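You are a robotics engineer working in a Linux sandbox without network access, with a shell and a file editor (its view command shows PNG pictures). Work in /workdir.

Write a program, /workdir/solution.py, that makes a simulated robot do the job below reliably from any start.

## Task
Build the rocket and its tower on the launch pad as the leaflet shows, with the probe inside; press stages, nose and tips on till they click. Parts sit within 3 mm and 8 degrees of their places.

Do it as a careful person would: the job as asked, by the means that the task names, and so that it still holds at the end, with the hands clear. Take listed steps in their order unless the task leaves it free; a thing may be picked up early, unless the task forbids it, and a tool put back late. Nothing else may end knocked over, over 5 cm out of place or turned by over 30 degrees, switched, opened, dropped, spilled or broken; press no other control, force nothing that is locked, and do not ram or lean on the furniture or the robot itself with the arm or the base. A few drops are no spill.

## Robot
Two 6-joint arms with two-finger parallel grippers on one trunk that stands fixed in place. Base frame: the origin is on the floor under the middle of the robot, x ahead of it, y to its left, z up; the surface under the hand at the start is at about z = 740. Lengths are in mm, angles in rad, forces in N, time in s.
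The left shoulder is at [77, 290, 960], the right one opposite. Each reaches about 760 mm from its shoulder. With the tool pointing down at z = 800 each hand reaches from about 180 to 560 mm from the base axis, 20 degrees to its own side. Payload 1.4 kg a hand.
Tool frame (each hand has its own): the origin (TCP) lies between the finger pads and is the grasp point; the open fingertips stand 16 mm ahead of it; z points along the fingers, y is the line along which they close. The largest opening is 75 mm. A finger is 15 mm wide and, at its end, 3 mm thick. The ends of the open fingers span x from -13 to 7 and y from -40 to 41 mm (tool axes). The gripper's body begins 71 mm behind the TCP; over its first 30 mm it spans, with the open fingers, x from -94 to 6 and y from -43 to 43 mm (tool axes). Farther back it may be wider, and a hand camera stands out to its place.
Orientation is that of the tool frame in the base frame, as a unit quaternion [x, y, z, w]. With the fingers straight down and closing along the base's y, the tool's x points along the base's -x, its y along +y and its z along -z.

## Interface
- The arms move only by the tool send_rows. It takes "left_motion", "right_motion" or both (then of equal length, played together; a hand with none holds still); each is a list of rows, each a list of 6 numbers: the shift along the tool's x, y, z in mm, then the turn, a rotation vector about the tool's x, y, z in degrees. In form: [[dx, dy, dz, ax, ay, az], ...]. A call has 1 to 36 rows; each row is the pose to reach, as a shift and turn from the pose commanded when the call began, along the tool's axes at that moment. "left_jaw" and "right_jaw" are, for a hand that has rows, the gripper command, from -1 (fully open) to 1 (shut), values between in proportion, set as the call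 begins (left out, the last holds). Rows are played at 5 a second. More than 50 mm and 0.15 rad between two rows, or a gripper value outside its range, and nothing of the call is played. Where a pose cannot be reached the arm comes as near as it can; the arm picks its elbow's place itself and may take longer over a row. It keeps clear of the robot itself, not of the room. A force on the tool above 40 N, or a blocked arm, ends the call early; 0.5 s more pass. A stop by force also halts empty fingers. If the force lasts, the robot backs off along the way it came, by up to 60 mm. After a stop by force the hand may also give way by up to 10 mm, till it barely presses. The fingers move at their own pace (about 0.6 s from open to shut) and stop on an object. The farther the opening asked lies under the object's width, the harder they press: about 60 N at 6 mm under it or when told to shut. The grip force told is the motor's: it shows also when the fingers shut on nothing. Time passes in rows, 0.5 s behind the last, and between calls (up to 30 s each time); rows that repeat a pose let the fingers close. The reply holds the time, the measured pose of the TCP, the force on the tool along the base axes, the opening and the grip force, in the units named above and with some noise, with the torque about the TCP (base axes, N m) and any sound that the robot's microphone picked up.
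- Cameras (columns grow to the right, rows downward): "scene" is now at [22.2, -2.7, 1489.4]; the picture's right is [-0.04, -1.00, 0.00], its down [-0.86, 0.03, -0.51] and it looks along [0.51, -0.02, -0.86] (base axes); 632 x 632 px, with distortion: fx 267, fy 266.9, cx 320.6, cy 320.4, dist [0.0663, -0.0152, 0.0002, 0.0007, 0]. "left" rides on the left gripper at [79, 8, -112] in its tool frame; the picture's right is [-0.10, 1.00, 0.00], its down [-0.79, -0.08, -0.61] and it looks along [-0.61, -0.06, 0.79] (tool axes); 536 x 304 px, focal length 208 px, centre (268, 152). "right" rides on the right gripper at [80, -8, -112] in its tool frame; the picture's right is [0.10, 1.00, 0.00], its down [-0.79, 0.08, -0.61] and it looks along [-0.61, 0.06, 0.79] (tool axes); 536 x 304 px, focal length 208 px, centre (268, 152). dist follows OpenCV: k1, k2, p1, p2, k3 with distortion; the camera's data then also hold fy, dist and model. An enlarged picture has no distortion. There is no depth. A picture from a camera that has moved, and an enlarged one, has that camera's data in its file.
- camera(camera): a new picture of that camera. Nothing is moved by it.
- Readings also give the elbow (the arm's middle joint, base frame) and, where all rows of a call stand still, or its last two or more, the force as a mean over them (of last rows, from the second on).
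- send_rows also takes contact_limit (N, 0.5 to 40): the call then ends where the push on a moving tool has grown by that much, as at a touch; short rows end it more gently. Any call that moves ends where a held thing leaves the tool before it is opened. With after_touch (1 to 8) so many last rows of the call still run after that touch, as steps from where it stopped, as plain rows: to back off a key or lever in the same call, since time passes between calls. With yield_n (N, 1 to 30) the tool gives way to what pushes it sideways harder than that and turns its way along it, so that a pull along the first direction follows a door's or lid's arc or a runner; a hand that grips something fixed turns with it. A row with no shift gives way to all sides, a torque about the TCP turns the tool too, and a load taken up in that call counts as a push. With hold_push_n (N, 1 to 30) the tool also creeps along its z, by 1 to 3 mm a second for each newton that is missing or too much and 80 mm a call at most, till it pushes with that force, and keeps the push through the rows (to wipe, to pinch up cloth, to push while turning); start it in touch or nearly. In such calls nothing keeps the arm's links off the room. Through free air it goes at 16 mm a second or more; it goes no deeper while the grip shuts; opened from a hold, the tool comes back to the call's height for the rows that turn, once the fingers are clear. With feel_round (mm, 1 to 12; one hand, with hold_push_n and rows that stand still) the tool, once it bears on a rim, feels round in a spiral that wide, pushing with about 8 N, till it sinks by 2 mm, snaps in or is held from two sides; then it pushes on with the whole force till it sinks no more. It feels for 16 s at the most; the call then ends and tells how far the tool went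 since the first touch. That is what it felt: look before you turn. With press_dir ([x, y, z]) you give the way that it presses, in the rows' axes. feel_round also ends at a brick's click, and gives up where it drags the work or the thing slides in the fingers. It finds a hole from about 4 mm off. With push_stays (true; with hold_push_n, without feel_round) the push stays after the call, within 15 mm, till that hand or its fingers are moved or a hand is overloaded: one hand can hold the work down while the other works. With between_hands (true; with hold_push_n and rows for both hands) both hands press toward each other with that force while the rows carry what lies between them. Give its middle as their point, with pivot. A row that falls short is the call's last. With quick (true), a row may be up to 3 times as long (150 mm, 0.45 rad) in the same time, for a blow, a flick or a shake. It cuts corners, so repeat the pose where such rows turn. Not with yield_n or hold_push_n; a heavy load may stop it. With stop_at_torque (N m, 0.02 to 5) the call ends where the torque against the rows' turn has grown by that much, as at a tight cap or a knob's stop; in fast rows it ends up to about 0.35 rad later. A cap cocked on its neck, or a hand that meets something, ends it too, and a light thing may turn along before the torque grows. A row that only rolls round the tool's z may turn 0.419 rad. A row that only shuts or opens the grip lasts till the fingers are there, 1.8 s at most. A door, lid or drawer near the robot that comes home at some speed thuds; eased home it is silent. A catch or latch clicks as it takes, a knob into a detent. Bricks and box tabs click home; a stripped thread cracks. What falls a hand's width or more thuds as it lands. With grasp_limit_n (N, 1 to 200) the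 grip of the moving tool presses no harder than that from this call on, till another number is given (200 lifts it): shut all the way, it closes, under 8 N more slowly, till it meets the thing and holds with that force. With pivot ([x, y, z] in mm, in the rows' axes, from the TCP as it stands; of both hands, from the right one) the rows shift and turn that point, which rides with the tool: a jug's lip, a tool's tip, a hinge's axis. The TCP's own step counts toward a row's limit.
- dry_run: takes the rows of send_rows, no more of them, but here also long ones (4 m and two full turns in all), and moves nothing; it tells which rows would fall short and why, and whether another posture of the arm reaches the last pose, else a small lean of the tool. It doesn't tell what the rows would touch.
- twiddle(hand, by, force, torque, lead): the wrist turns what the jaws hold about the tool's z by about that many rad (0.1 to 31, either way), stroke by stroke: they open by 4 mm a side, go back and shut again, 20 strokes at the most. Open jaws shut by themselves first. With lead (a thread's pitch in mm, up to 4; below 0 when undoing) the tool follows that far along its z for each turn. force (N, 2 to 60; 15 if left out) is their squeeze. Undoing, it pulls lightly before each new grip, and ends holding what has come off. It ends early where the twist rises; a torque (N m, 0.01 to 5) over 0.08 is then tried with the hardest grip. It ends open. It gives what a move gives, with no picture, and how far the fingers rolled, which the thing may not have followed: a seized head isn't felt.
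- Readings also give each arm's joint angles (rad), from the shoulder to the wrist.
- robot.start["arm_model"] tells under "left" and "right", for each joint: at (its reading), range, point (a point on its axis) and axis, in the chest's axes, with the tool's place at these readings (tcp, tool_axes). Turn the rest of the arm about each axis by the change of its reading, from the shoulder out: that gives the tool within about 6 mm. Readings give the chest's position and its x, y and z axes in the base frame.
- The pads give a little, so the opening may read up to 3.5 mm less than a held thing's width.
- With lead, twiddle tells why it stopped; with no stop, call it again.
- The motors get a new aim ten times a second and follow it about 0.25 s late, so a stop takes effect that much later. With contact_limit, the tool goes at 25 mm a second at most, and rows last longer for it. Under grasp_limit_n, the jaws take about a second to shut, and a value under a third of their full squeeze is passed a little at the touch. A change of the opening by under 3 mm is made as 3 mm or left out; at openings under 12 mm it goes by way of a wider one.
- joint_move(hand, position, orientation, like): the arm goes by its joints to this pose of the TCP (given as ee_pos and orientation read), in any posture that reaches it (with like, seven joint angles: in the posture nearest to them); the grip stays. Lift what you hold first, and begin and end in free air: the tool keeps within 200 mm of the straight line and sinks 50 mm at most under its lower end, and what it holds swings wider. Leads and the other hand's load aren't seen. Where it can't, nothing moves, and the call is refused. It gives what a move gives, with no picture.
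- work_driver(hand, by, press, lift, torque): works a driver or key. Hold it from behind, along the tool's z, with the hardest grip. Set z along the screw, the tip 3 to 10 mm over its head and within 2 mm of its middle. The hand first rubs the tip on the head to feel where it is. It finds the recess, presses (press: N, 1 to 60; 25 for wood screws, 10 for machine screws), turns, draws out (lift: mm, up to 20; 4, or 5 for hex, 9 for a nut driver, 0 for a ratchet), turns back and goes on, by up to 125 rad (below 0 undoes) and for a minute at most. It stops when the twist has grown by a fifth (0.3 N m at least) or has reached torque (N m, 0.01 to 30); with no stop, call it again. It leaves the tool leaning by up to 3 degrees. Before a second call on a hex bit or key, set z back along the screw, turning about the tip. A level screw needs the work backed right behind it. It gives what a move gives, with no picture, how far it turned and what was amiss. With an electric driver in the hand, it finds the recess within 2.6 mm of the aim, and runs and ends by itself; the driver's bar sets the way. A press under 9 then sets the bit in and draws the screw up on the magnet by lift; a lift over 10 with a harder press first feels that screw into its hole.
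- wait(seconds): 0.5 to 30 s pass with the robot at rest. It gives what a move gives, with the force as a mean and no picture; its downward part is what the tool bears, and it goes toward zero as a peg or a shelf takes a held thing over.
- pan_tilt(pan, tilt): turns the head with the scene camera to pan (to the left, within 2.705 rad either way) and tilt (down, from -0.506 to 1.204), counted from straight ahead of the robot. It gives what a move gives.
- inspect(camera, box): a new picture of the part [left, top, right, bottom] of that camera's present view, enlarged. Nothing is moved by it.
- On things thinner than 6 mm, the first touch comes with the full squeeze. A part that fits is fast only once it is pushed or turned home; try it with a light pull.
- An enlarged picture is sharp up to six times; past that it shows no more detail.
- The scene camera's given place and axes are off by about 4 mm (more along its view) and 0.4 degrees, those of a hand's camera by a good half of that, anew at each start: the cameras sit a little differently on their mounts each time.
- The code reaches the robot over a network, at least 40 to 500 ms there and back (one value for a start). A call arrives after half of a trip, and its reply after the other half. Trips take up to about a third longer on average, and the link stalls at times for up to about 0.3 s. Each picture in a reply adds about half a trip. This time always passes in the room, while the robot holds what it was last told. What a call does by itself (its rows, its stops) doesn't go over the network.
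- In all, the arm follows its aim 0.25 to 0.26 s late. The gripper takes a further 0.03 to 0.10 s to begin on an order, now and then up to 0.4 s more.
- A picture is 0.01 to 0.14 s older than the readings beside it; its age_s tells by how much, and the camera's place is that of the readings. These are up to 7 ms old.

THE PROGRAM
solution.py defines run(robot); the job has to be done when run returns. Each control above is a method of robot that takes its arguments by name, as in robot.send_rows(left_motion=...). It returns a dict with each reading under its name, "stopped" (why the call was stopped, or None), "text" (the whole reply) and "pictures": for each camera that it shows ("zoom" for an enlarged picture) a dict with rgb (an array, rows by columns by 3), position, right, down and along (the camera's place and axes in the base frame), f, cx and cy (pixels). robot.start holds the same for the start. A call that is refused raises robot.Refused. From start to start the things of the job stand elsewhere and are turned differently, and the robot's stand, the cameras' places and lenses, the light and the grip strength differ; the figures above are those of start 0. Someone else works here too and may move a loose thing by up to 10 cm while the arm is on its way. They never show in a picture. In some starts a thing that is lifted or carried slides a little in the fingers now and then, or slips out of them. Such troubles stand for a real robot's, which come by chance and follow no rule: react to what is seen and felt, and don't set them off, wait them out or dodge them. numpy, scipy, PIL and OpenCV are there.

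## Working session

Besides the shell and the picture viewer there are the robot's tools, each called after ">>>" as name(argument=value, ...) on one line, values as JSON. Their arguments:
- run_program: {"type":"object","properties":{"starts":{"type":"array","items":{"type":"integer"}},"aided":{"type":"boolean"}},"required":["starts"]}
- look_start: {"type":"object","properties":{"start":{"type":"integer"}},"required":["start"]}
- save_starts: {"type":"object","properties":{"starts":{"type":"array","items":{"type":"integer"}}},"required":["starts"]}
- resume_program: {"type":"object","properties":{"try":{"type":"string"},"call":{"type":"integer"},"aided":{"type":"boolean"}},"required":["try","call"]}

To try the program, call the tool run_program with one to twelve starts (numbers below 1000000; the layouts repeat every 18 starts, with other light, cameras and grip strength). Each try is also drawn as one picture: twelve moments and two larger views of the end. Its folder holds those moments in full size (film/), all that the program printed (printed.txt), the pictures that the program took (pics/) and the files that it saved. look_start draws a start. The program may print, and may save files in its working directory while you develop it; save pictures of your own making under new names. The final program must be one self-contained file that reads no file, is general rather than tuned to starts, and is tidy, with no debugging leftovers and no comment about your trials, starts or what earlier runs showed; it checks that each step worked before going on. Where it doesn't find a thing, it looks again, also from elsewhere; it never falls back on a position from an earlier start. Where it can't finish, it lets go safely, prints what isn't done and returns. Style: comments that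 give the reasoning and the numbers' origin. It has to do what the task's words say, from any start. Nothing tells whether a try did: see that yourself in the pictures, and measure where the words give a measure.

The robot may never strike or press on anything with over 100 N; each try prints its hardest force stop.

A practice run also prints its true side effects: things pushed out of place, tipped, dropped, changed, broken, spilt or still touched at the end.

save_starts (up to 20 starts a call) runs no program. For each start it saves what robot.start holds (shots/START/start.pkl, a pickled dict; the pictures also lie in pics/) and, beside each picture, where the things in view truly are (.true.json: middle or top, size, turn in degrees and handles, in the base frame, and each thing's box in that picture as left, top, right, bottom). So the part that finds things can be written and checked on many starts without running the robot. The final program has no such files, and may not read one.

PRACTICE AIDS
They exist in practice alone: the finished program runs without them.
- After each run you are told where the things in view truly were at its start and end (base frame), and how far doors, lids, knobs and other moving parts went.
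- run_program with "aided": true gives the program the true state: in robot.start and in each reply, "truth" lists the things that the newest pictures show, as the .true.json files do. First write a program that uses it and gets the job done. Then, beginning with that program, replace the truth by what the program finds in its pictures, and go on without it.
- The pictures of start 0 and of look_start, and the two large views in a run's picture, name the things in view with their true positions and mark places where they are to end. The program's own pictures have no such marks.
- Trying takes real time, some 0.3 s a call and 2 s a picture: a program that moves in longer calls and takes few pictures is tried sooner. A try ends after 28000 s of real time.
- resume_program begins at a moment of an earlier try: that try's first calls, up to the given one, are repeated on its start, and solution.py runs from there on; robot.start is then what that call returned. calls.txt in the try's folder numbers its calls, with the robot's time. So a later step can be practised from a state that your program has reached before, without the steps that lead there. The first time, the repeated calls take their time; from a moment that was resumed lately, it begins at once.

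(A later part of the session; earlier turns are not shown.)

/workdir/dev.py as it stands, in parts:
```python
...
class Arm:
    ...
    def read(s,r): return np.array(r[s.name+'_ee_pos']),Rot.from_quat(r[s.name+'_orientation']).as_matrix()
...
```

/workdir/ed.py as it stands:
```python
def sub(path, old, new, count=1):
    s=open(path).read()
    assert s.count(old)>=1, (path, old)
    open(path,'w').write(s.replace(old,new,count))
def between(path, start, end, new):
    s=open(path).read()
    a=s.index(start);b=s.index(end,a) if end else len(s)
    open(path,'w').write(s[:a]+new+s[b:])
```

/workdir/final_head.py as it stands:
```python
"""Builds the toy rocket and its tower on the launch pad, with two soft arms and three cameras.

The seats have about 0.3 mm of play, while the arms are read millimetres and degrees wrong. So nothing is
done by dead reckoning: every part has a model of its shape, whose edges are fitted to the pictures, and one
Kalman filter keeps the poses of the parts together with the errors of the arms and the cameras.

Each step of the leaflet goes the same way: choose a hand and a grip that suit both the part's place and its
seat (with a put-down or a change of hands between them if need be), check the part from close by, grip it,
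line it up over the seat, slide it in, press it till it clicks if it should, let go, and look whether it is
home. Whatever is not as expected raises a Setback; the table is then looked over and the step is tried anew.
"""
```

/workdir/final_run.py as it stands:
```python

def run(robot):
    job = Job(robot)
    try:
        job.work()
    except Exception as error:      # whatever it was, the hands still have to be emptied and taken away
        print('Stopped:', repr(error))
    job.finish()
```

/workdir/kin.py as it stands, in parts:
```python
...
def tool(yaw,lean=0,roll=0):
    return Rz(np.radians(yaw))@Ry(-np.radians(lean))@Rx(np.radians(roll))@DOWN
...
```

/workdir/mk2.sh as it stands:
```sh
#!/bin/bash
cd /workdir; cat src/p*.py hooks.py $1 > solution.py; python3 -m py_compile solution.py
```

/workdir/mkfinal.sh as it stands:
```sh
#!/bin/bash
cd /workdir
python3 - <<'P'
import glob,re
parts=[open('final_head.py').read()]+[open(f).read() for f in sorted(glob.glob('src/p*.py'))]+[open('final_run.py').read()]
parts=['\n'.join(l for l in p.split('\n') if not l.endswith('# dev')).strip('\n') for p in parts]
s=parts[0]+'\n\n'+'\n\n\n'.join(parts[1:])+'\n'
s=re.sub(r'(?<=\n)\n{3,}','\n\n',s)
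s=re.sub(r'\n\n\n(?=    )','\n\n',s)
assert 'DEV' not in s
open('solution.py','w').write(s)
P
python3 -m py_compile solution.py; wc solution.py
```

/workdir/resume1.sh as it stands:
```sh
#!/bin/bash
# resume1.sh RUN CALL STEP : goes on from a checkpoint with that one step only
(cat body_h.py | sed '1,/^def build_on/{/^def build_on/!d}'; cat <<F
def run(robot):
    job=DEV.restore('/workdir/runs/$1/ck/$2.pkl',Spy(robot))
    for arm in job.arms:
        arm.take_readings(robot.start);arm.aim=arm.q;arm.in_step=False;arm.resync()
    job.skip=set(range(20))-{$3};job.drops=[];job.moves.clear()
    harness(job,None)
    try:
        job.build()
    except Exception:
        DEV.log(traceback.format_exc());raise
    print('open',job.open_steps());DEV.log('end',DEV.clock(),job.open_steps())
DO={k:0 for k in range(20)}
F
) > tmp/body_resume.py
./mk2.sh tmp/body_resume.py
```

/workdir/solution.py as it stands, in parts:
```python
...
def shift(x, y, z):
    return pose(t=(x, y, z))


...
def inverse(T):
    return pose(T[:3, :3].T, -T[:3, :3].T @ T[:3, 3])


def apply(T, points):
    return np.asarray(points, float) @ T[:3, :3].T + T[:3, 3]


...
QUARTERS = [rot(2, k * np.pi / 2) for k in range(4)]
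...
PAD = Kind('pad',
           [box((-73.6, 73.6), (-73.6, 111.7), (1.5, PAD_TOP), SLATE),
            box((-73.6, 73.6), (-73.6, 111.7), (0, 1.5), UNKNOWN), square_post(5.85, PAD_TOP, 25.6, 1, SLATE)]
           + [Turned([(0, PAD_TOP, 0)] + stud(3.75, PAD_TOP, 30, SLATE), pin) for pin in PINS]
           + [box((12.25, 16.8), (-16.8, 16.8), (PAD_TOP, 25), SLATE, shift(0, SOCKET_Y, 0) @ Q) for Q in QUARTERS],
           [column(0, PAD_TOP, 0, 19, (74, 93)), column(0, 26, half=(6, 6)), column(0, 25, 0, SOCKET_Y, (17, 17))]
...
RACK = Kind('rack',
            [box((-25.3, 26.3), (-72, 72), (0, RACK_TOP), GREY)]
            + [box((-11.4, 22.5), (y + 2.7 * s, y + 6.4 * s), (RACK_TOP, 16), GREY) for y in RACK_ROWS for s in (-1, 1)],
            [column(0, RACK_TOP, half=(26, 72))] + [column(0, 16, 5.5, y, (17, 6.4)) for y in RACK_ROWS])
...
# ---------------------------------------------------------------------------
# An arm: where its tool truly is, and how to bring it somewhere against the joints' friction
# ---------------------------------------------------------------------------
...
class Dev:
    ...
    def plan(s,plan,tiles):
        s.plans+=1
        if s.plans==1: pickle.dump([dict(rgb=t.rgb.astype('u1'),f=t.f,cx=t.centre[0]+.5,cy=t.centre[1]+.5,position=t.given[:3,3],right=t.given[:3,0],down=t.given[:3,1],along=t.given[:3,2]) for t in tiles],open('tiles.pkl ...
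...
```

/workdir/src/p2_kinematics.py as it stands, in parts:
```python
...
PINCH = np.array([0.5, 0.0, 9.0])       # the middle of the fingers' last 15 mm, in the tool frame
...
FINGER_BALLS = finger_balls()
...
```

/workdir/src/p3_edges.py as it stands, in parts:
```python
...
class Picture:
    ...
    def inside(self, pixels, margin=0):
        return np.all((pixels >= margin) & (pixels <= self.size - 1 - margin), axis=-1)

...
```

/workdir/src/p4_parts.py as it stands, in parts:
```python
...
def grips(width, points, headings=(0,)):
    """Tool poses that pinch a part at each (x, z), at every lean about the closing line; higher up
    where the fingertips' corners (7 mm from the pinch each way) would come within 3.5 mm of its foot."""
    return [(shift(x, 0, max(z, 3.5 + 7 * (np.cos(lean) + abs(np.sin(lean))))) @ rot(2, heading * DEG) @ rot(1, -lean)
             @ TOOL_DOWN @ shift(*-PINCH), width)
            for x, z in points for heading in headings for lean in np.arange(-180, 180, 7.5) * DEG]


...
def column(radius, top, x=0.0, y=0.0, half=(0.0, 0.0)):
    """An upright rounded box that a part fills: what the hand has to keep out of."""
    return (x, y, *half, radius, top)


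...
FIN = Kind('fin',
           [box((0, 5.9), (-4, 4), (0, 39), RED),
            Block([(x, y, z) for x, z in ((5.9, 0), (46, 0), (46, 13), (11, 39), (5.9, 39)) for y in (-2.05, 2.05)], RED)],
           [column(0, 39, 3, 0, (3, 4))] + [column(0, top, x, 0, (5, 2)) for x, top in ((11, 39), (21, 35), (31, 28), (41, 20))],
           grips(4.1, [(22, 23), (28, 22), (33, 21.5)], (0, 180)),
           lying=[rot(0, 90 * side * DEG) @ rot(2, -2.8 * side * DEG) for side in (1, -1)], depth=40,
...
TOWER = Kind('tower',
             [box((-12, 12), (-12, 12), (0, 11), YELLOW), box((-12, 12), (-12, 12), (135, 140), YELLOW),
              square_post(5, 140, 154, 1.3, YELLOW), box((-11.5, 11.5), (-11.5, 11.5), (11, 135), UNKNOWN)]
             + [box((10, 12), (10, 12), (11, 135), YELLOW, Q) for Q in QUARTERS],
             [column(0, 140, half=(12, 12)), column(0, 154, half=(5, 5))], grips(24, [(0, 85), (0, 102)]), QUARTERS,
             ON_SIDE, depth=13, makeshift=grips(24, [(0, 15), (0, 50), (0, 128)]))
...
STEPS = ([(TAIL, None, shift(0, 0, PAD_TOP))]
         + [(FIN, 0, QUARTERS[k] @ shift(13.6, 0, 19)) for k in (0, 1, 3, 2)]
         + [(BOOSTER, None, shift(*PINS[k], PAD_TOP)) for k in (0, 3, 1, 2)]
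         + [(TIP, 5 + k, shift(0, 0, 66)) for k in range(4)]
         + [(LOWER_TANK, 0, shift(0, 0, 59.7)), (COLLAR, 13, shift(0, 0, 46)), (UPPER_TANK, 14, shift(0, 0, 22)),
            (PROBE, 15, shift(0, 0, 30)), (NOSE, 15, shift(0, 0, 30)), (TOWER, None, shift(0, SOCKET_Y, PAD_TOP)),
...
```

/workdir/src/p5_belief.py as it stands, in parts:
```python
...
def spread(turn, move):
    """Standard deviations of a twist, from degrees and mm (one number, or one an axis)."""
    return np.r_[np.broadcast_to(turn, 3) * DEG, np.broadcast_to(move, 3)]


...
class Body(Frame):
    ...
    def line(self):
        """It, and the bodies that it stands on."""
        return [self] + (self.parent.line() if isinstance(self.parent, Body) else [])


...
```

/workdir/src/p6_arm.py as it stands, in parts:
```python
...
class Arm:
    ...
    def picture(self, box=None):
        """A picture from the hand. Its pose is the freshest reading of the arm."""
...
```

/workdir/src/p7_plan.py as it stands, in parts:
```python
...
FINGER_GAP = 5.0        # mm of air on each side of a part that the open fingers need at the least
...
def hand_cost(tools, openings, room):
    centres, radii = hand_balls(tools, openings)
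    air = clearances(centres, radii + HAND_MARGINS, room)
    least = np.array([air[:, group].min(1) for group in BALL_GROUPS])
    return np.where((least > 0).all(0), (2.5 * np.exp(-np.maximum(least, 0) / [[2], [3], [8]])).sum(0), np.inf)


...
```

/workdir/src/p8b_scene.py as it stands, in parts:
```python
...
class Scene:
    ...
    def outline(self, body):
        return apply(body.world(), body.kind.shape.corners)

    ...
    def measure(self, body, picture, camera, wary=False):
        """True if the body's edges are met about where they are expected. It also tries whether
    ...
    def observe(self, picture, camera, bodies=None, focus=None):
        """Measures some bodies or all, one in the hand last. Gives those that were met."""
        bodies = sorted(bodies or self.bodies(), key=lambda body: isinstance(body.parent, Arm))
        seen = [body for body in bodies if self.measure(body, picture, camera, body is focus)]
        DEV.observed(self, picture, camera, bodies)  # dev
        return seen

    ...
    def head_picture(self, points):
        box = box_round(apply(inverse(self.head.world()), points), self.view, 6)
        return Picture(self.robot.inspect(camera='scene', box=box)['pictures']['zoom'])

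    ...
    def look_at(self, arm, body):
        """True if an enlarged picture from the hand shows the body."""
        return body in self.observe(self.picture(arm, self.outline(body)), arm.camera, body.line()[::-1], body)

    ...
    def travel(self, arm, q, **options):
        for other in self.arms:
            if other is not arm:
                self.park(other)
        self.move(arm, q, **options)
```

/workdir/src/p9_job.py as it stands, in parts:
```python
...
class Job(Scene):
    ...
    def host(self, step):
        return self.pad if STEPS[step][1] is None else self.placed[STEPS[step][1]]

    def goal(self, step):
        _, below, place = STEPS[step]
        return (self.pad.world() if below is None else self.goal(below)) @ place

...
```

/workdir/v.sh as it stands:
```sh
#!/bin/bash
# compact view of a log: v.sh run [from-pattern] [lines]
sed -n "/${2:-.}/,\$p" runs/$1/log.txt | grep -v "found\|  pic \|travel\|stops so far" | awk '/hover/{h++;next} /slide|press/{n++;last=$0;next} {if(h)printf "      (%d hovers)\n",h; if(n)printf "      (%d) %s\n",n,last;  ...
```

>>> resume_program(try="057_start11", call=231, aided=true)

```text
start 11: the program ran to its end; ended at 558 s after 69 calls; force stops 0; side effects: none; picture: runs/058_start11/film.png
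truly, at the start (base frame, mm): rocket tail middle [341.0, 137.0, 774.0], turned -121.0 degrees; rocket fin middle [361.0, -20.0, 766.0], turned 14.0 degrees; rocket fin middle [370.0, -55.0, 766.0], turned 14.0 degrees; rocket fin middle [379.0, -90.0, 766.0], turned 14.0 degrees; rocket fin middle [388.0, -125.0, 766.0], turned 14.0 degrees; space probe middle [626.0, 148.0, 755.0], turned 153.0 degrees; side booster middle [471.0, -394.0, 777.0], turned -119.0 degrees; side booster middle [359.0, -316.0, 777.0], turned -101.0 degrees; side booster middle [679.0, 21.0, 777.0], turned 73.0 degrees; side booster middle [550.0, -323.0, 777.0], turned 125.0 degrees; launch tower middle [656.0, 204.0, 817.0], turned -111.0 degrees; tower arm middle [632.0, -181.0, 746.0], turned -66.0 degrees; lower tank middle [521.0, 370.0, 767.0], turned 17.0 degrees; tapered collar middle [464.0, 137.0, 755.0], turned -81.0 degrees; upper tank middle [462.0, 282.0, 759.0], turned -66.0 degrees; nose cone middle [651.0, 301.0, 758.0], turned -35.0 degrees
truly, at the end (base frame, mm): rocket tail middle [560.0, -19.0, 787.0], turned 180.0 degrees; rocket fin middle [559.0, 17.0, 791.0], turned 90.0 degrees; rocket fin middle [596.0, -20.0, 791.0], turned 0.0 degrees; rocket fin middle [379.0, -91.0, 766.0], turned 15.0 degrees; rocket fin middle [559.0, -56.0, 792.0], turned -90.0 degrees; space probe middle [626.0, 148.0, 755.0], turned 153.0 degrees; side booster middle [359.0, -316.0, 777.0], turned -101.0 degrees; side booster middle [679.0, 21.0, 777.0], turned 73.0 degrees; launch tower middle [656.0, 204.0, 817.0], turned -111.0 degrees; tower arm middle [632.0, -181.0, 746.0], turned -66.0 degrees; lower tank middle [521.0, 370.0, 767.0], turned 17.0 degrees; tapered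 collar middle [464.0, 137.0, 755.0], turned -81.0 degrees; upper tank middle [462.0, 282.0, 759.0], turned -66.0 degrees; nose cone middle [651.0, 301.0, 758.0], turned -35.0 degrees; booster tip middle [435.0, 60.0, 754.0], turned 125.0 degrees; booster tip middle [573.0, -126.0, 754.0], turned -84.0 degrees
open []
```

```bash
cd /workdir && W=150 ./v.sh 058_start11 "." 30; cp -r src bak/src_q; ./resume1.sh 057_start12 93 1
```

```text
== hand over right G [-0.38 0. -0.92] [33. 0. 21.5] at [ 457.01 -102.63 903.5 ] [9.18 9.43 9.6 ] call 234
 slid fin 0.36 1.0 [-0.98 0.51 3.09 -4.3 1.06 0.13]
 centred after 1 [ 0.19 -0.14 0.17 1.36 0.58 0.5 ]
== step 3 deliver fin left cost 8.9 lean -23 at [330. 86. 769.] table short 0.0 t 492 call 253
 put down [ 0.27 1.11 -0.15 -4.15 1.31 3.86] [-1.1, 1.0, 3.0]
== step 3 pick fin right cost 0.94 lean 38 at [332. 89. 769.] seat short 0 t 515 call 262
 centred after 1 [ 0.24 0.04 -0.06 1.39 0.62 -0.37]
== step 3 deliver fin right cost 0.75 lean 37 at [565. -83. 801.] seat short 0 t 540 call 275
 (7 hovers)
 landed [-0.76 -0.18 39.53] [-0.07 0.61 0.32] F [-3.5, -1.3, -0.3]
 (8) slide 4 [ 1.53 -0.41 -0.67] [-0.14 -1.37 0.39] F [2.4, 0.0, 4.3]
 slid [-0.26 -0.77 -0.04] [-0.08 -1.21 0.44] F [-0.1, 0.0, 2.6]
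 left [-0.07 -0.27 0.98] [ 0.47 -0.13 0.06] F [-1.9, 0.2, -0.6]
end 597 []
```

>>> resume_program(try="057_start12", call=93, aided=true)

```text
start 12: the program ran to its end; ended at 293 s after 61 calls; force stops 0; side effects: none; picture: runs/059_start12/film.png
truly, at the start (base frame, mm): rocket tail middle [637.0, 117.0, 774.0], turned 80.0 degrees; rocket fin middle [348.0, 7.0, 766.0], turned 6.0 degrees; rocket fin middle [352.0, -29.0, 766.0], turned 6.0 degrees; rocket fin middle [355.0, -65.0, 766.0], turned 6.0 degrees; rocket fin middle [359.0, -100.0, 766.0], turned 6.0 degrees; space probe middle [409.0, 367.0, 755.0], turned 20.0 degrees; side booster middle [346.0, -160.0, 777.0], turned 129.0 degrees; side booster middle [503.0, -166.0, 777.0], turned -40.0 degrees; side booster middle [531.0, -348.0, 777.0], turned -43.0 degrees; side booster middle [589.0, -137.0, 777.0], turned 147.0 degrees; launch tower middle [524.0, 153.0, 817.0], turned -126.0 degrees; tower arm middle [521.0, -466.0, 746.0], turned -176.0 degrees; lower tank middle [354.0, 122.0, 767.0], turned 65.0 degrees; tapered collar middle [402.0, 232.0, 755.0], turned 18.0 degrees; upper tank middle [339.0, 370.0, 759.0], turned -114.0 degrees; nose cone middle [560.0, 381.0, 758.0], turned -117.0 degrees
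truly, at the end (base frame, mm): rocket tail middle [510.0, -19.0, 787.0], turned 89.0 degrees; rocket fin middle [546.0, -20.0, 791.0], turned -1.0 degrees; rocket fin middle [352.0, -28.0, 766.0], turned 6.0 degrees; rocket fin middle [356.0, -64.0, 766.0], turned 6.0 degrees; rocket fin middle [360.0, -100.0, 766.0], turned 6.0 degrees; space probe middle [409.0, 367.0, 755.0], turned 20.0 degrees; side booster middle [346.0, -160.0, 777.0], turned 129.0 degrees; side booster middle [503.0, -166.0, 777.0], turned -40.0 degrees; side booster middle [531.0, -348.0, 777.0], turned -43.0 degrees; side booster middle [589.0, -137.0, 777.0], turned 147.0 degrees; launch tower middle [524.0, 153.0, 817.0], turned -126.0 degrees; tower arm middle [521.0, -466.0, 746.0], turned -176.0 degrees; lower tank middle [354.0, 122.0, 767.0], turned 65.0 degrees; tapered collar middle [402.0, 232.0, 755.0], turned 18.0 degrees; upper tank middle [339.0, 370.0, 759.0], turned -114.0 degrees; nose cone middle [560.0, 381.0, 758.0], turned -117.0 degrees
open []
```

```bash
cd /workdir && ./mkfinal.sh && awk 'length>120{print FILENAME":"FNR": "length": "$0}' src/p*.py final_*.py | grep -v "# dev$"; python3 -m pyflakes solution.py 2>&1 | head
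```

```text
  2895  19945 155624 solution.py
src/p2_kinematics.py:117: 121: CROSSBAR_SHAPE = Shape([box((-155, 155), (-470, 470), (TABLE_Z, 865), UNKNOWN)])     # the robot's own, in the base frame
src/p3_edges.py:136: 121:         return s[2:-2], (colour[:, 4:] - colour[:, :-4]) @ self.whiten * self.picture.inside(line[:, 2:-2], 1)[..., None]
src/p4_parts.py:82: 127:         return ((gaps > np.where(np.arange(len(radii)) < 2 * len(FINGER_BALLS), 0, 5)) | (centres[0, :, 2] < -radii - 5)).all()
src/p4_parts.py:129: 123:         solids.append(box((23.5, 23.8), (-2.4, 2.4), (20, 58), GREY, Q))    # the dark inside, as it shows between the lips
src/p4_parts.py:150: 121:             + [box((-11.4, 22.5), (y + 2.7 * s, y + 6.4 * s), (RACK_TOP, 16), GREY) for y in RACK_ROWS for s in (-1, 1)],
src/p4_parts.py:157: 123:             Block([(x, y, z) for x, z in ((5.9, 0), (46, 0), (46, 13), (11, 39), (5.9, 39)) for y in (-2.05, 2.05)], RED)],
src/p4_parts.py:158: 129:            [column(0, 39, 3, 0, (3, 4))] + [column(0, top, x, 0, (5, 2)) for x, top in ((11, 39), (21, 35), (31, 28), (41, 20))],
src/p4_parts.py:195: 126:                      (20, 22, WHITE), (16.9, 34.1, WHITE), (12.8, 42.7, RED), (8.4, 50.2, RED), (2, 57, RED), (0, 57, RED)])],
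src/p4_parts.py:213: 122:                  + [(shift(0, 0, 12) @ rot(0, np.pi) @ G, width) for G, width in grips(14, [(20, 0), (56, 0)], (0, 180))],
src/p5_belief.py:163: 123:             # Blur lets a whole outline swell or shrink by half a pixel: a thin part's width tells nothing of its distance.
src/p6_arm.py:39: 123:     """In the filter it has its shortfall, and four errors a joint: zero, give, play and a drift that fades with travel."""
src/p6_arm.py:166: 128:             n = int(max(np.linalg.norm(step[:3]) / 0.135, np.linalg.norm(step[3:]) / 45) / (3 if 'quick' in options else 1)) + 1
src/p6_arm.py:193: 127:         like = [-self.side * q[0], q[1], 0, q[2] + np.pi / 2, q[3] + np.pi / 2, self.side * q[4] + np.pi / 2, self.side * q[5]]
src/p7_plan.py:138: 125:         station = self.station(T, room, self.kind.depth + 10, (0, 6, 12, 18) if self.kind is FIN else (0,), self.kind.clicks)
src/p7_plan.py:165: 125:                         stations.append(here._replace(cost=here.cost + extra, rest=place @ rest, again=(after or here).cost))
src/p7_plan.py:199: 128:         air = np.minimum(air, (np.linalg.norm(centres[:, :, None] - first, axis=-1) - radii[:, None] - first_radii).min((1, 2)))
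src/p8_find.py:66: 124:         turns = Rotation.from_rotvec(step * axes / (np.linalg.norm(axes, axis=1, keepdims=True) + 1e-9)).as_matrix() @ turns
src/p8_find.py:157: 122:             u, v = np.clip(self.pixels(np.c_[places, np.full(len(places), TABLE_Z)]), 0, self.plan.size - 1).astype(int).T
src/p8_find.py:158: 121:             places = places[(self.ground[v, u] > 0) & (np.linalg.norm(np.abs(places) - SHOULDER[:2], axis=1) < FARTHEST)]
src/p8_find.py:183: 122:         places = (centre + 5 * ray / ray[2] + turns @ (middle - shape.centre))[:, :2] + shifts   # it lies a little higher
src/p8_find.py:188: 126:         poses = [pose(turns[k], (*places[k], heights[k])) @ shift(*-middle) for k in np.argsort(-covered)[:150] if covered[k]]
src/p8b_scene.py:118: 137:         self.orient(picture, camera, [body for body in built if body.kind is not TOWER_ARM and body.kind is not TOWER], spread(0.1, 0.4))
src/p9_job.py:53: 122:         if np.linalg.norm(twist_of(shift(*-PINCH) @ self.body.T @ inverse(self.hold) @ shift(*PINCH)) / spread(5, 3)) > 1:
src/p9_job.py:249: 123:                          + [kind.room(self.goal(k)) for k, (kind, _, _) in enumerate(STEPS) if k < step or k not in to_do])
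src/p9_job.py:301: 131:         in_the_way = [other for other in near[1:7] if other.kind is not body.kind and self.graspable(body, self.room(body, other))]
src/p9_job.py:352: 121:         gap = next((gap for gap in (13, 10, 7.5, 6) if np.isfinite(hand_cost(tool[None], width + 2 * gap + 2, room)[0])),
src/p9_job.py:444: 130:             arm.sound &= self.look_at(arm, body) or body in self.observe(self.head_picture(self.outline(body)), self.head, [body])
src/p9_job.py:603: 136:                     place = min((place @ Q for Q in QUARTERS), key=lambda T: np.linalg.norm(self.host(step).world() @ T - body.world()))
src/p9_job.py:679: 122:         return np.linalg.norm((apply(self.placed[-2].world(), top) - apply(self.goal(len(STEPS) - 2), top)) * [0.5, 1, 0])
python3.13: No module named pyflakes
```

```bash
cd /workdir && python3 - <<'E'
import tokenize,io,ast
src=open('solution.py').read()
a=src.index('# An arm: where')
for t in tokenize.generate_tokens(io.StringIO(src[:a]).readline):
    if t.type==tokenize.COMMENT and '-----' not in t.string: print(t.start[0],t.string)
E
```

```text
23 # Poses (4 x 4 matrices, mm) and twists (turn in rad, then shift in mm)
93 # Shapes: turned solids and convex blocks, which rays can hit and which have edges
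96 # Colours as the scene camera shows them in neutral light: on walls, which the wood tints, and on tops.
97 # UNKNOWN stands for whatever has no one colour (a lattice, print, the room). GLINT is gold that mirrors
98 # what is near: the head sees its colour, but no edge can be foretold on it.
106 # mm between the points at which an edge is looked for
123 # A ring shows where the colour changes or the outline bends by over 20 degrees.
161 # the cone's radius along the ray
269 # The arm: robot.start["arm_model"] in closed form. The joints q are the heading, three pitch
270 # joints, the wrist's roll and its twist; poses are in the frame of the first joint.
273 # the elbow stays 5 degrees from straight
279 # the middle of the fingers' last 15 mm, in the tool frame
356 # The gripper's plate and motors, and the camera on its stalk (tool frame).
361 # Balls along the links: (joint frame, x, y, z, radius).
384 # the robot's own, in the base frame
389 # Pictures: where a shape's edges should show, and where they do
398 # as array indices
402 # from the camera to the picture, where that is not as it was taken
403 # the strength from which an edge counts as met
404 # may a step of other colours than the expected ones stand in for it?
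479 # Either side may be lit more or less than expected, so a change of hue counts more than one of brightness.
483 # How surely each would show: a crease between faces of one colour is lost in the hand's shadow.
534 # Gloss, or the leaflet or the floor behind a part, give other colours: there the steepest step counts a little.
550 # The parts. Sizes are read off enlarged pictures; each frame has its origin under the part
551 # as it stands in the rocket, and z up.
677 # the dark inside, as it shows between the lips
709 # Lying flat, it offers only its edges: the ends of its thick root, or the root's back and the blade's tip.
764 # Open fingers on either side of the finished tower. Leaning by 75 degrees or more, they pass 10 mm under its arm.
767 # Shut fingers that point at a spot on the ground, at every lean and turn: for pushing a part along.
770 # The leaflet, step by step: the part, the step that gave its seat (None: the pad), and its place there.
771 # Of like parts the far ones come first, so that the hand need not reach over the near ones.
782 # What is known: one Kalman filter holds the errors of the arms, of the cameras and of all poses,
783 # so that each picture improves both the things in it and the arm that carries the camera.
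792 # six numbers for each frame and 25 for each arm, with room to spare
858 # has it been put in its place, and checked there?
861 # pictures in a row that should have shown it and did not
862 # tries in a row to take it; times that it was put down lying
881 # edge points under which a picture tells nothing
888 # twist = root @ (unit normal numbers)
940 # Neighbouring points share their errors: four of them count as one.
943 # Blur lets a whole outline swell or shrink by half a pixel: a thin part's width tells nothing of its distance.
```

```bash
cd /workdir && cp solution.py tmp/before.py && cat > tmp/e.py <<'E'
from ed import *
sub('src/p2_kinematics.py',"UNKNOWN)])     # the robot's own, in the base frame","UNKNOWN)])    # the robot's own, in the base frame")
sub('src/p3_edges.py',"""        return s[2:-2], (colour[:, 4:] - colour[:, :-4]) @ self.whiten * self.picture.inside(line[:, 2:-2], 1)[..., None]""",
"""        return s[2:-2], ((colour[:, 4:] - colour[:, :-4]) @ self.whiten
                         * self.picture.inside(line[:, 2:-2], 1)[..., None])""")
sub('src/p4_parts.py',"""        return ((gaps > np.where(np.arange(len(radii)) < 2 * len(FINGER_BALLS), 0, 5)) | (centres[0, :, 2] < -radii - 5)).all()""",
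"""        return ((gaps > np.where(np.arange(len(radii)) < 2 * len(FINGER_BALLS), 0, 5))
                | (centres[0, :, 2] < -radii - 5)).all()""")
sub('src/p4_parts.py',"# the dark inside, as it shows between the lips","# the dark inside, seen between the lips")
sub('src/p4_parts.py',"""RACK_TOP, 16), GREY) for y in RACK_ROWS for s in (-1, 1)],""","""RACK_TOP, 16), GREY)
               for y in RACK_ROWS for s in (-1, 1)],""")
sub('src/p4_parts.py',"""(11, 39), (5.9, 39)) for y in (-2.05, 2.05)], RED)],""","""(11, 39), (5.9, 39))
                   for y in (-2.05, 2.05)], RED)],""")
sub('src/p4_parts.py',"""(3, 4))] + [column(0, top, x, 0, (5, 2))""","""(3, 4))]
           + [column(0, top, x, 0, (5, 2))""")
sub('src/p4_parts.py',"""(8.4, 50.2, RED), (2, 57, RED), (0, 57, RED)])],""","""(8.4, 50.2, RED),
                     (2, 57, RED), (0, 57, RED)])],""")
sub('src/p4_parts.py',"""@ G, width) for G, width in grips(14, [(20, 0), (56, 0)], (0, 180))],""","""@ G, width)
                    for G, width in grips(14, [(20, 0), (56, 0)], (0, 180))],""")
sub('src/p5_belief.py',"# Blur lets a whole outline swell or shrink by half a pixel: a thin part's width tells nothing of its distance.","# Blur swells or shrinks a whole outline by half a pixel: a thin part's width says nothing of its distance.")
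sub('src/p6_arm.py','''"""In the filter it has its shortfall, and four errors a joint: zero, give, play and a drift that fades with travel."""''',
'''"""The filter holds its shortfall and four errors a joint: zero, give, play, and a drift that fades with travel."""''')
sub('src/p6_arm.py',"""np.linalg.norm(step[3:]) / 45) / (3 if 'quick' in options else 1)) + 1""","""np.linalg.norm(step[3:]) / 45)
                    / (3 if 'quick' in options else 1)) + 1""")
sub('src/p6_arm.py',"""q[3] + np.pi / 2, self.side * q[4] + np.pi / 2, self.side * q[5]]""","""q[3] + np.pi / 2,
                self.side * q[4] + np.pi / 2, self.side * q[5]]""")
sub('src/p7_plan.py',"""if self.kind is FIN else (0,), self.kind.clicks)""","""if self.kind is FIN else (0,),
                               self.kind.clicks)""")
sub('src/p7_plan.py',"""rest=place @ rest, again=(after or here).cost))""","""rest=place @ rest,
                                                      again=(after or here).cost))""")
sub('src/p7_plan.py',"""axis=-1) - radii[:, None] - first_radii).min((1, 2)))""","""axis=-1)
                               - radii[:, None] - first_radii).min((1, 2)))""")
sub('src/p8_find.py',"""        turns = Rotation.from_rotvec(step * axes / (np.linalg.norm(axes, axis=1, keepdims=True) + 1e-9)).as_matrix() @ turns""",
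"""        turns = Rotation.from_rotvec(
            step * axes / (np.linalg.norm(axes, axis=1, keepdims=True) + 1e-9)).as_matrix() @ turns""")
sub('src/p8_find.py',"""TABLE_Z)]), 0, self.plan.size - 1).astype(int).T""","""TABLE_Z)]),
                           0, self.plan.size - 1).astype(int).T""")
sub('src/p8_find.py',"""(self.ground[v, u] > 0) & (np.linalg.norm(np.abs(places)""","""(self.ground[v, u] > 0)
                            & (np.linalg.norm(np.abs(places)""")
sub('src/p8_find.py',"""+ shifts   # it lies a little higher""","""+ shifts   # it lies a bit higher""")
sub('src/p8_find.py',"""@ shift(*-middle) for k in np.argsort(-covered)""","""@ shift(*-middle)
                 for k in np.argsort(-covered)""")
sub('src/p8b_scene.py',"""body.kind is not TOWER], spread(0.1, 0.4))""","""body.kind is not TOWER],
                    spread(0.1, 0.4))""")
sub('src/p9_job.py',"""@ inverse(self.hold) @ shift(*PINCH)) / spread(5, 3)) > 1:""","""@ inverse(self.hold) @ shift(*PINCH))
                          / spread(5, 3)) > 1:""")
sub('src/p9_job.py',"""in enumerate(STEPS) if k < step or k not in to_do])""","""in enumerate(STEPS)
                            if k < step or k not in to_do])""")
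sub('src/p9_job.py',"""for other in near[1:7] if other.kind""","""for other in near[1:7]
                      if other.kind""")
sub('src/p9_job.py',"""(13, 10, 7.5, 6) if np.isfinite(hand_cost(tool[None], width + 2 * gap + 2, room)[0])),
                   FINGER_GAP - 0.5)""","""(13, 10, 7.5, 6)
                    if np.isfinite(hand_cost(tool[None], width + 2 * gap + 2, room)[0])), FINGER_GAP - 0.5)""")
sub('src/p9_job.py',"""arm.sound &= self.look_at(arm, body) or body in self.observe(self.head_picture(self.outline(body)), self.head, [body])""",
"""arm.sound &= (self.look_at(arm, body)
                          or body in self.observe(self.head_picture(self.outline(body)), self.head, [body]))""")
sub('src/p9_job.py',"""for Q in QUARTERS), key=lambda T: np.linalg.norm(self.host(step)""","""for Q in QUARTERS),
                                key=lambda T: np.linalg.norm(self.host(step)""")
sub('src/p9_job.py',"""apply(self.goal(len(STEPS) - 2), top)) * [0.5, 1, 0])""","""apply(self.goal(len(STEPS) - 2), top))
                              * [0.5, 1, 0])""")
sub('final_head.py','''home. Whatever is not as expected raises a Setback; the table is then looked over and the step is tried anew.
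''','''home. Whatever is not as expected raises a Setback; the table is then looked over and the step is tried anew.
A part that has slipped out is sought with all cameras, taken as it lies (or first pushed to where it can be)
and stood up again.
''')
E
PYTHONPATH=. python3 tmp/e.py && ./mkfinal.sh && awk 'length>120{print FNR": "length": "$0}' solution.py; python3 - <<'E'
import ast
def norm(p):
    t=ast.parse(open(p).read())
    for n in ast.walk(t):
        if isinstance(n,(ast.Module,ast.ClassDef,ast.FunctionDef)) and ast.get_docstring(n): n.body=n.body[1:] or [ast.Pass()]
    return ast.dump(t)
print('same code',norm('/workdir/solution.py')==norm('/workdir/tmp/before.py'))
# unused names
import re,collections
src=open('/workdir/solution.py').read();t=ast.parse(src)
defs=[n.name for n in ast.walk(t) if isinstance(n,(ast.FunctionDef,ast.ClassDef))]+[x.id for n in t.body if isinstance(n,ast.Assign) for tt in n.targets for x in ast.walk(tt) if isinstance(x,ast.Name)]
defs+=[(a.asname or a.name) for n in t.body if isinstance(n,(ast.Import,ast.ImportFrom)) for a in n.names]
print('unused',[d for d in set(defs) if len(re.findall(r'\b'+re.escape(d)+r'\b',src))<2])
attrs={n.attr for n in ast.walk(t) if isinstance(n,ast.Attribute) and isinstance(n.ctx,ast.Store)}
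loads={n.attr for n in ast.walk(t) if isinstance(n,ast.Attribute) and isinstance(n.ctx,ast.Load)}
print('attrs never read',attrs-loads)
for f in ast.walk(t):
    if isinstance(f,ast.FunctionDef):
        st={n.id for n in ast.walk(f) if isinstance(n,ast.Name) and isinstance(n.ctx,ast.Store)}|{a.arg for a in f.args.args}
        ld={n.id for n in ast.walk(f) if isinstance(n,ast.Name) and isinstance(n.ctx,ast.Load)}
        if (u:=st-ld-{'_','self'}): print(f.name,u)
E
grep -n -i "trial\|start [0-9]\|truth\|debug\|open(\|pickle\|earlier run\|dev" solution.py
```

```text
  2920  19968 156288 solution.py
same code True
unused []
attrs never read set()
outline_edges {'eye'}
796:    """Standard deviations of a twist, from degrees and mm (one number, or one an axis)."""
```

```bash
cd /workdir && cat src/p8b_scene.py | grep -v "# dev$"
```

```text
# ---------------------------------------------------------------------------
# The scene: all bodies, the cameras that measure them, and the arms' ways between them
# ---------------------------------------------------------------------------

SHAPE_ERROR = spread(0.15, 0.1)             # how well the shapes above match the real parts
UNPLACED = spread((0, 0, 20), (30, 30, 0))  # all that is known is that it rests on the table
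SLID = spread((2, 8, 2), (4, 0.5, 4))       # how a part may slide between the pads, along the tool's axes
JOLTED = spread(2.0, (1.0, 1.0, 3.0))       # and how it may have moved in its seat
IN_RACK = spread((1.0, 0.3, 1.0), (1.5, 0.4, 0.2))


def box_round(points, view, zoom):
    """The part of a camera's view that shows some points (in its frame), enlarged by no more than `zoom`."""
    pixels = np.clip(view.pixels(points), 0, view.size)
    half = view.size * np.clip(((np.ptp(pixels, axis=0) + 24) / view.size).max(), 1 / zoom, 1) / 2
    middle = np.clip((pixels.min(0) + pixels.max(0)) / 2, half, view.size - half)
    return [int(round(v)) for v in (*(middle - half), *(middle + half))]


class Scene:
    def __init__(self, robot):
        self.robot, self.belief, self.rng = robot, Belief(), np.random.default_rng(0)
        self.arms = [Arm(robot, self.belief, name) for name in ('left', 'right')]
        self.head = None
        self.pad, rack = Body(self.belief, PAD), Body(self.belief, RACK)
        self.stock = ([self.pad, rack] + [Body(self.belief, FIN, rack, slot, IN_RACK) for slot in RACK_SLOTS]
                      + [Body(self.belief, kind) for kind, _, _ in STEPS if kind is not FIN])
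        self.clutter, self.spots = np.zeros((0, 7)), None

    def bodies(self):
        """Those whose places are known."""
        return [body for body in self.stock if not any(b.lost for b in body.line())]

    def room(self, *without):
        return np.vstack([b.kind.room(b.world()) for b in self.bodies() if b not in without] + [self.clutter])

    def outline(self, body):
        return apply(body.world(), body.kind.shape.corners)

    # -- measuring --

    def things(self, viewer):
        """The bodies, the hand from which they are seen, and one that holds something."""
        hands = [shape for arm in self.arms if arm is viewer or arm.held for shape in arm.own_shapes(arm.world())]
        return [(b.kind.shape, b.world()) for b in self.bodies()] + hands

    def fit(self, body, picture, camera, looser=0):
        """Fits one body in a picture from the frame `camera`. Also gives what that measures in the filter."""
        pivot = body.world()
        A = adjoint(inverse(pivot)) @ (body.jacobian() - camera.jacobian())
        return Fit(picture, camera.world() @ picture.turn, self.things(camera.parent), [self.bodies().index(body)],
                   pivot, A @ self.belief.P @ A.T + looser, self.rng), A

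    def find_roll(self, body, picture, camera):
        """A tail that lies may have rolled its slots any way: this takes the roll that fits best."""
        def share(roll):
            body.relabel(rot(2, roll))
            fit, _ = self.fit(body, picture, camera, np.diag(spread((2, 2, 4), 1) ** 2))
            body.relabel(rot(2, -roll))
            return fit.share + 0.05 * (roll == 0)

        if roll := max(np.arange(-4, 5) * 10 * DEG, key=share):
            body.relabel(rot(2, roll))
            body.loosen(spread((2, 2, 4), 1))

    def measure(self, body, picture, camera, wary=False):
        """True if the body's edges are met about where they are expected. It also tries whether
        a held one has slid in the fingers and, if `wary`, whether any other has shifted a little."""
        held = isinstance(body.parent, Arm)
        if wary and not held and body.kind is TAIL and abs(body.world()[2, 2]) < 0.7:
            self.find_roll(body, picture, camera)
        fit, A = self.fit(body, picture, camera)
        if (wary or held) and fit.count and fit.share < 0.85:
            if held:
                sigma, axes = SLID, inverse(body.T) @ shift(*PINCH)
            elif body.parent:
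                sigma, axes = JOLTED, np.eye(4)
            else:
                sigma = 2 * ON_TABLE if body.world()[2, 2] > 0.999 else np.maximum(2 * ON_TABLE, spread(6, 2))
                axes = inverse(body.world()) @ self.middle(body)
            B = adjoint(axes) * sigma
            wider, _ = self.fit(body, picture, camera, B @ B.T)
            if wider.share > max(fit.share + 0.15, 0.58):
                body.loosen(sigma, axes)
                fit = wider
        if fit.share > 0.45 and fit.surprise < 5:
            self.belief.update(A, *fit.measurement(SHAPE_ERROR))
            body.doubts = 0
            return True
        body.doubts += fit.count > 30 and fit.share < 0.3
        return False

    def orient(self, picture, camera, bodies, floor):
        """Fits some bodies as a whole: that tells the camera's error more surely than any one of them.
        `floor` allows for the errors of their own poses. True if enough of them was met."""
        T = camera.world()
        A = adjoint(inverse(T)) @ (self.pad.jacobian() - camera.jacobian())
        fit = Fit(picture, T, self.things(camera.parent), [self.bodies().index(body) for body in bodies], T,
                  A @ self.belief.P @ A.T, self.rng)
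        if fit.share > 0.3:
            self.belief.update(A, *fit.measurement(floor))
        return fit.share > 0.3

    def observe(self, picture, camera, bodies=None, focus=None):
        """Measures some bodies or all, one in the hand last. Gives those that were met."""
        bodies = sorted(bodies or self.bodies(), key=lambda body: isinstance(body.parent, Arm))
        seen = [body for body in bodies if self.measure(body, picture, camera, body is focus)]
        return seen

    def compare(self, picture, camera, *bodies):
        """Measures what is built and some more bodies in one picture. Gives those that were met."""
        built = [body for body in self.bodies() if body.built]
        self.orient(picture, camera, [body for body in built if body.kind is not TOWER_ARM and body.kind is not TOWER],
                    spread(0.1, 0.4))
        return self.observe(picture, camera, built + list(bodies))

    def picture(self, arm, points):
        """A picture from the hand, enlarged on some points by up to four times."""
        return arm.picture(box_round(apply(inverse(arm.camera.world()), points), arm.view, 4))

    def head_picture(self, points):
        box = box_round(apply(inverse(self.head.world()), points), self.view, 6)
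        return Picture(self.robot.inspect(camera='scene', box=box)['pictures']['zoom'])

    def look_round(self, arm):
        picture = arm.picture()
        self.orient(picture, arm.camera, [body for body in self.bodies() if body is not arm.held], spread(0.2, 1.0))
        return self.observe(picture, arm.camera)

    def look_at(self, arm, body):
        """True if an enlarged picture from the hand shows the body."""
        return body in self.observe(self.picture(arm, self.outline(body)), arm.camera, body.line()[::-1], body)

    def viewpoints(self, body):
        """Free poses of the hands over a body, as (arm, joints), those that show most of its edges first."""
        centre, room, found = self.middle(body)[:3, 3], self.room(), []
        index = self.bodies().index(body)
        for arm, heading, lean, ahead, up in itertools.product(self.arms, (-50, -15, 15, 50), (0, 20, 40),
                                                               (-40, 20, 70), (70, 140)):
            toward = np.arctan2(*(centre - arm.base[:3, 3])[1::-1]) + heading * DEG
            T = shift(*centre) @ rot(2, toward) @ shift(ahead, 0, up) @ rot(1, -lean * DEG) @ TOOL_DOWN
            q = arm.joints_for(T)
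            if (np.isfinite(posture_cost(q)) and frame_air(arm, q[None]) > 10
                    and clearances(*hand_balls(T[None], FULL_OPENING), room).min() > 20):
                edges = Edges(arm.view, T @ arm.camera.T, self.things(None) + arm.own_shapes(T), [index], 0)
                found.append((arm.view.inside(edges.pixel, 15).sum() / (100 + up), arm, q))
        return [(arm, q) for merit, arm, q in sorted(found, key=lambda option: -option[0]) if merit > 0.08]

    def look_for(self, body):
        """True if a body shows from one of the three best viewpoints that are well apart."""
        views = self.viewpoints(body)
        for _ in range(3):
            if views:
                arm, q = views[0]
                self.travel(arm, q)
                self.look_round(arm)
                if self.look_at(arm, body):
                    return True
                views = [view for view in views if view[0] is not arm or np.abs(view[1] - q).max() > 0.5]
        return False

    def calibrate(self, arm):
        """The hand's camera is degrees off at first: three views of the table show by how much."""
        pad = self.pad.world()[:3, 3]
        toward = np.arctan2(*(pad - arm.base[:3, 3])[1::-1])
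        for heading, lean in ((0, 25), (35, 15), (-35, 30)):
            T = (shift(min(pad[0], 510), pad[1], TABLE_Z + 215) @ rot(2, toward + heading * DEG) @ shift(-120, 0, 0)
                 @ rot(1, -lean * DEG) @ TOOL_DOWN)
            q = arm.joints_for(T)
            if np.isfinite(q).all():
                self.travel(arm, np.clip(q, Q_MIN, Q_MAX))
                picture = arm.picture()
                if self.orient(picture, arm.camera, self.bodies(), spread(0.3, 2.0)):
                    self.observe(picture, arm.camera)

    # -- finding --

    def as_kind(self, body):
        """A body with all that stands on it."""
        things = [(b.kind.shape, inverse(body.world()) @ b.world()) for b in self.stock if body in b.line()]
        return body.kind if len(things) == 1 else Assembly(things)

    def relocate(self, plan, camera, wanted):
        """Seeks some bodies anywhere in a plan. Those that it does not show stay as they were."""
        survey = Survey(plan, self.rng, None if self.pad in wanted else self.pad.world(), self.room(*wanted),
                        {body.kind for body in wanted if body.fallen})
        wanted = [body for body in wanted if not any(b in wanted for b in body.line()[1:])]
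        for body in self.bodies():
            if not any(b in wanted for b in body.line()):
                survey.strike_out(body.kind.shape, body.world())
        kinds = [self.as_kind(body) for body in wanted]
        found = survey.find(kinds)
        placed = []
        while found:
            # Like bodies go to the nearest of the places found.
            _, i, j = min((np.linalg.norm((body.world() - T)[:3, 3]), i, j) for i, body in enumerate(wanted)
                          for j, (kind, T) in enumerate(found) if kinds[i] is kind and body not in placed)
            body, T = wanted[i], found.pop(j)[1]
            # One that touches another may lean on it.
            leans = self.spots is not None and not body.kind in (PAD, RACK) and distances(
                apply(T, body.kind.shape.skin), self.room(body)).min() < 4
            self.rest(body, T, LEANING if leans else 0.6 * ON_TABLE)
            body.lost, body.built, body.doubts = False, body is self.pad, 0
            placed.append(body)
        for body in placed:
            # It was found relative to the camera, and so shares the camera's error.
            self.unsettle(body, UNPLACED)
            A = adjoint(inverse(self.middle(body)))[2:5] @ (body.jacobian() - camera.jacobian())
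            self.belief.update(A, np.diag((0.4 * ON_TABLE[2:5]) ** -2), np.zeros(3))
            self.measure(body, plan, camera)
        return survey

    def rest(self, body, T, sigma):
        """Puts a body on the table. One that lies may do so at a somewhat other slope than its kind's,
        and the tail may have rolled any of its slots up."""
        if T[2, 2] < 0.99:
            sigma = np.maximum(sigma, spread((4, 4, 0), (0, 0, 0.7)))
        body.put(None, T, spread((0, 0, 20 * (body.kind is TAIL and T[2, 2] < 0.99)), 0))
        self.unsettle(body, sigma)

    def unsettle(self, body, sigma):
        """Allows that a body has moved; `sigma` holds along the base's axes, about the body's middle."""
        body.loosen(sigma, inverse(body.world()) @ self.middle(body))

    def middle(self, body):
        return shift(*apply(body.world(), body.kind.shape.centre))

    def unsure(self):
        return [body for body in self.stock
                if body.lost or (body.doubts > 1 and not body.built and not isinstance(body.parent, Arm))]

    def survey(self):
        """Takes the whole table in from the head, with the arms out of the way."""
        for arm in self.arms:
            self.park(arm)
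        if self.head is None:
            self.robot.pan_tilt(pan=0.0, tilt=0.95)
            self.view = Picture(self.robot.camera(camera='scene')['pictures']['scene'])
            self.head = Frame(self.belief, None, self.view.given, spread(0.4, (4, 4, 7)))
        view, side = self.view, 0.5 * self.view.f
        corners = view.pixels(apply(inverse(view.given), [(x, y, TABLE_Z) for x in PLAN_X for y in PLAN_Y]))
        low, high = np.clip(corners.min(0), 0, view.size), np.clip(corners.max(0), 0, view.size) - side
        lefts, tops = (np.linspace(a, b, int((b - a) / (0.95 * side)) + 2) for a, b in zip(low, high))
        tiles = [Picture(self.robot.inspect(camera='scene', box=[int(v) for v in (u, v, u + side, v + side)])
                         ['pictures']['zoom']) for v in tops for u in lefts]
        plan = table_plan(tiles, self.head.world())
        loose = [body for body in self.bodies() if not body.built and not isinstance(body.parent, Arm)]
        for body in loose:
            if not self.measure(body, plan, self.head):
                body.doubts = 2
        survey = self.relocate(plan, self.head, self.unsure())
        if self.spots is None:
            self.clutter, self.spots = survey.clutter(), survey.spots()

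    def glance(self, arm):
        """Seeks what is in doubt in one picture from the hand. A wrong pose on the table may pass in a
        picture that is not enlarged, so there the other ways to rest are tried in any case."""
        picture, suspect = arm.picture(), [body for body in self.unsure() if body.parent is None]
        self.observe(picture, arm.camera)
        if wanted := list(dict.fromkeys(suspect + self.unsure())):
            with contextlib.suppress(Setback):      # the hand may be looking past the table
                self.relocate(table_plan([picture], arm.camera.world()), arm.camera, wanted)

    def search(self):
        """The head does not see behind the rocket or close under itself: the hands look there."""
        for x, y, lean in ((270, 130, -20), (400, 130, 15), (400, 350, 10), (480, 150, 35)):
            for arm in self.arms:
                if self.unsure():
                    T = shift(x, y * arm.side, TABLE_Z + 230) @ rot(2, -20 * DEG * arm.side) @ rot(1, -lean * DEG)
                    self.travel(arm, arm.joints_above(shift(0, 0, -60) @ T @ TOOL_DOWN, 60))
                    self.glance(arm)

    # -- moving --

    def load(self, arm):
        """Balls in the tool frame that cover what the hand holds."""
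        if arm.held is None:
            return np.zeros((0, 4))
        corners = arm.held.kind.shape.corners
        corners = corners[::len(corners) // 60 + 1]
        return np.c_[apply(arm.held.T, corners), np.full(len(corners), 2.0)]

    def move(self, arm, q, **options):
        """Takes an arm to the joints q, clear of everything, and of the other arm if that is out over the table."""
        room = [arm_columns(other, other.q) for other in self.arms if other is not arm and not other.parked()]
        arm.follow(*travel_path(arm, q, np.vstack(room + [self.room(arm.held)]), self.load(arm)), **options)
        if arm.calls > 15:
            arm.resync()
        if arm.q[2] < -50 * DEG:
            arm.take_readings(self.robot.wait(seconds=3))     # a stretched arm is slow to come to rest

    def park(self, arm):
        if not arm.parked():
            self.move(arm, arm.park)

    def travel(self, arm, q, **options):
        for other in self.arms:
            if other is not arm:
                self.park(other)
        self.move(arm, q, **options)
```

```bash
cd /workdir && grep -n -A3 "seen = \[body for body in bodies if self.measure" src/p8b_scene.py && cat > tmp/e.py <<'E'
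from ed import *
import re
p='src/p8b_scene.py'
s=open(p).read()
line="[body for body in bodies if self.measure(body, picture, camera, body is focus)]"
s=s.replace("        seen = "+line+"\n","        seen = "+line+"  # dev\n",1)
a=s.index("        seen = "+line);b=s.index("        return seen\n",a)
s=s[:b]+"        return seen  # dev\n        return "+line+"\n"+s[b+len("        return seen\n"):]
s=s.replace("not body.kind in (PAD, RACK)","body.kind not in (PAD, RACK)")
open(p,'w').write(s)
E
PYTHONPATH=. python3 tmp/e.py && ./mkfinal.sh && grep -n -A4 "def observe" solution.py && python3 - <<'E'
import ast
src=open('/workdir/solution.py').read();t=ast.parse(src)
# assignment immediately returned
for f in ast.walk(t):
    b=getattr(f,'body',None)
    if isinstance(b,list):
        for x,y in zip(b,b[1:]):
            if isinstance(x,ast.Assign) and isinstance(y,ast.Return) and isinstance(y.value,ast.Name) and isinstance(x.targets[0],ast.Name) and x.targets[0].id==y.value.id: print('line',x.lineno)
E
sed -n 1,30p solution.py; rm -rf bak/src_q; cp -r src bak/src_q; cp solution.py bak/final_q.py; md5sum solution.py
```

```text
111:        seen = [body for body in bodies if self.measure(body, picture, camera, body is focus)]
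112-        DEV.observed(self, picture, camera, bodies)  # dev
113-        return seen
114-
  2919  19965 156268 solution.py
1982:    def observe(self, picture, camera, bodies=None, focus=None):
1983-        """Measures some bodies or all, one in the hand last. Gives those that were met."""
1984-        bodies = sorted(bodies or self.bodies(), key=lambda body: isinstance(body.parent, Arm))
1985-        return [body for body in bodies if self.measure(body, picture, camera, body is focus)]
1986-
"""Builds the toy rocket and its tower on the launch pad, with two soft arms and three cameras.

The seats have about 0.3 mm of play, while the arms are read millimetres and degrees wrong. So nothing is
done by dead reckoning: every part has a model of its shape, whose edges are fitted to the pictures, and one
Kalman filter keeps the poses of the parts together with the errors of the arms and the cameras.

Each step of the leaflet goes the same way: choose a hand and a grip that suit both the part's place and its
seat (with a put-down or a change of hands between them if need be), check the part from close by, grip it,
line it up over the seat, slide it in, press it till it clicks if it should, let go, and look whether it is
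home. Whatever is not as expected raises a Setback; the table is then looked over and the step is tried anew.
A part that has slipped out is sought with all cameras, taken as it lies (or first pushed to where it can be)
and stood up again.
"""

import collections
import contextlib
import itertools

import cv2
import numpy as np
from scipy.spatial import ConvexHull
from scipy.spatial.transform import Rotation

# ---------------------------------------------------------------------------
# Poses (4 x 4 matrices, mm) and twists (turn in rad, then shift in mm)
# ---------------------------------------------------------------------------

TABLE_Z = 740.0
DEG = np.pi / 180

8262440a80e4b928505cd7a846cf874b  solution.py
```

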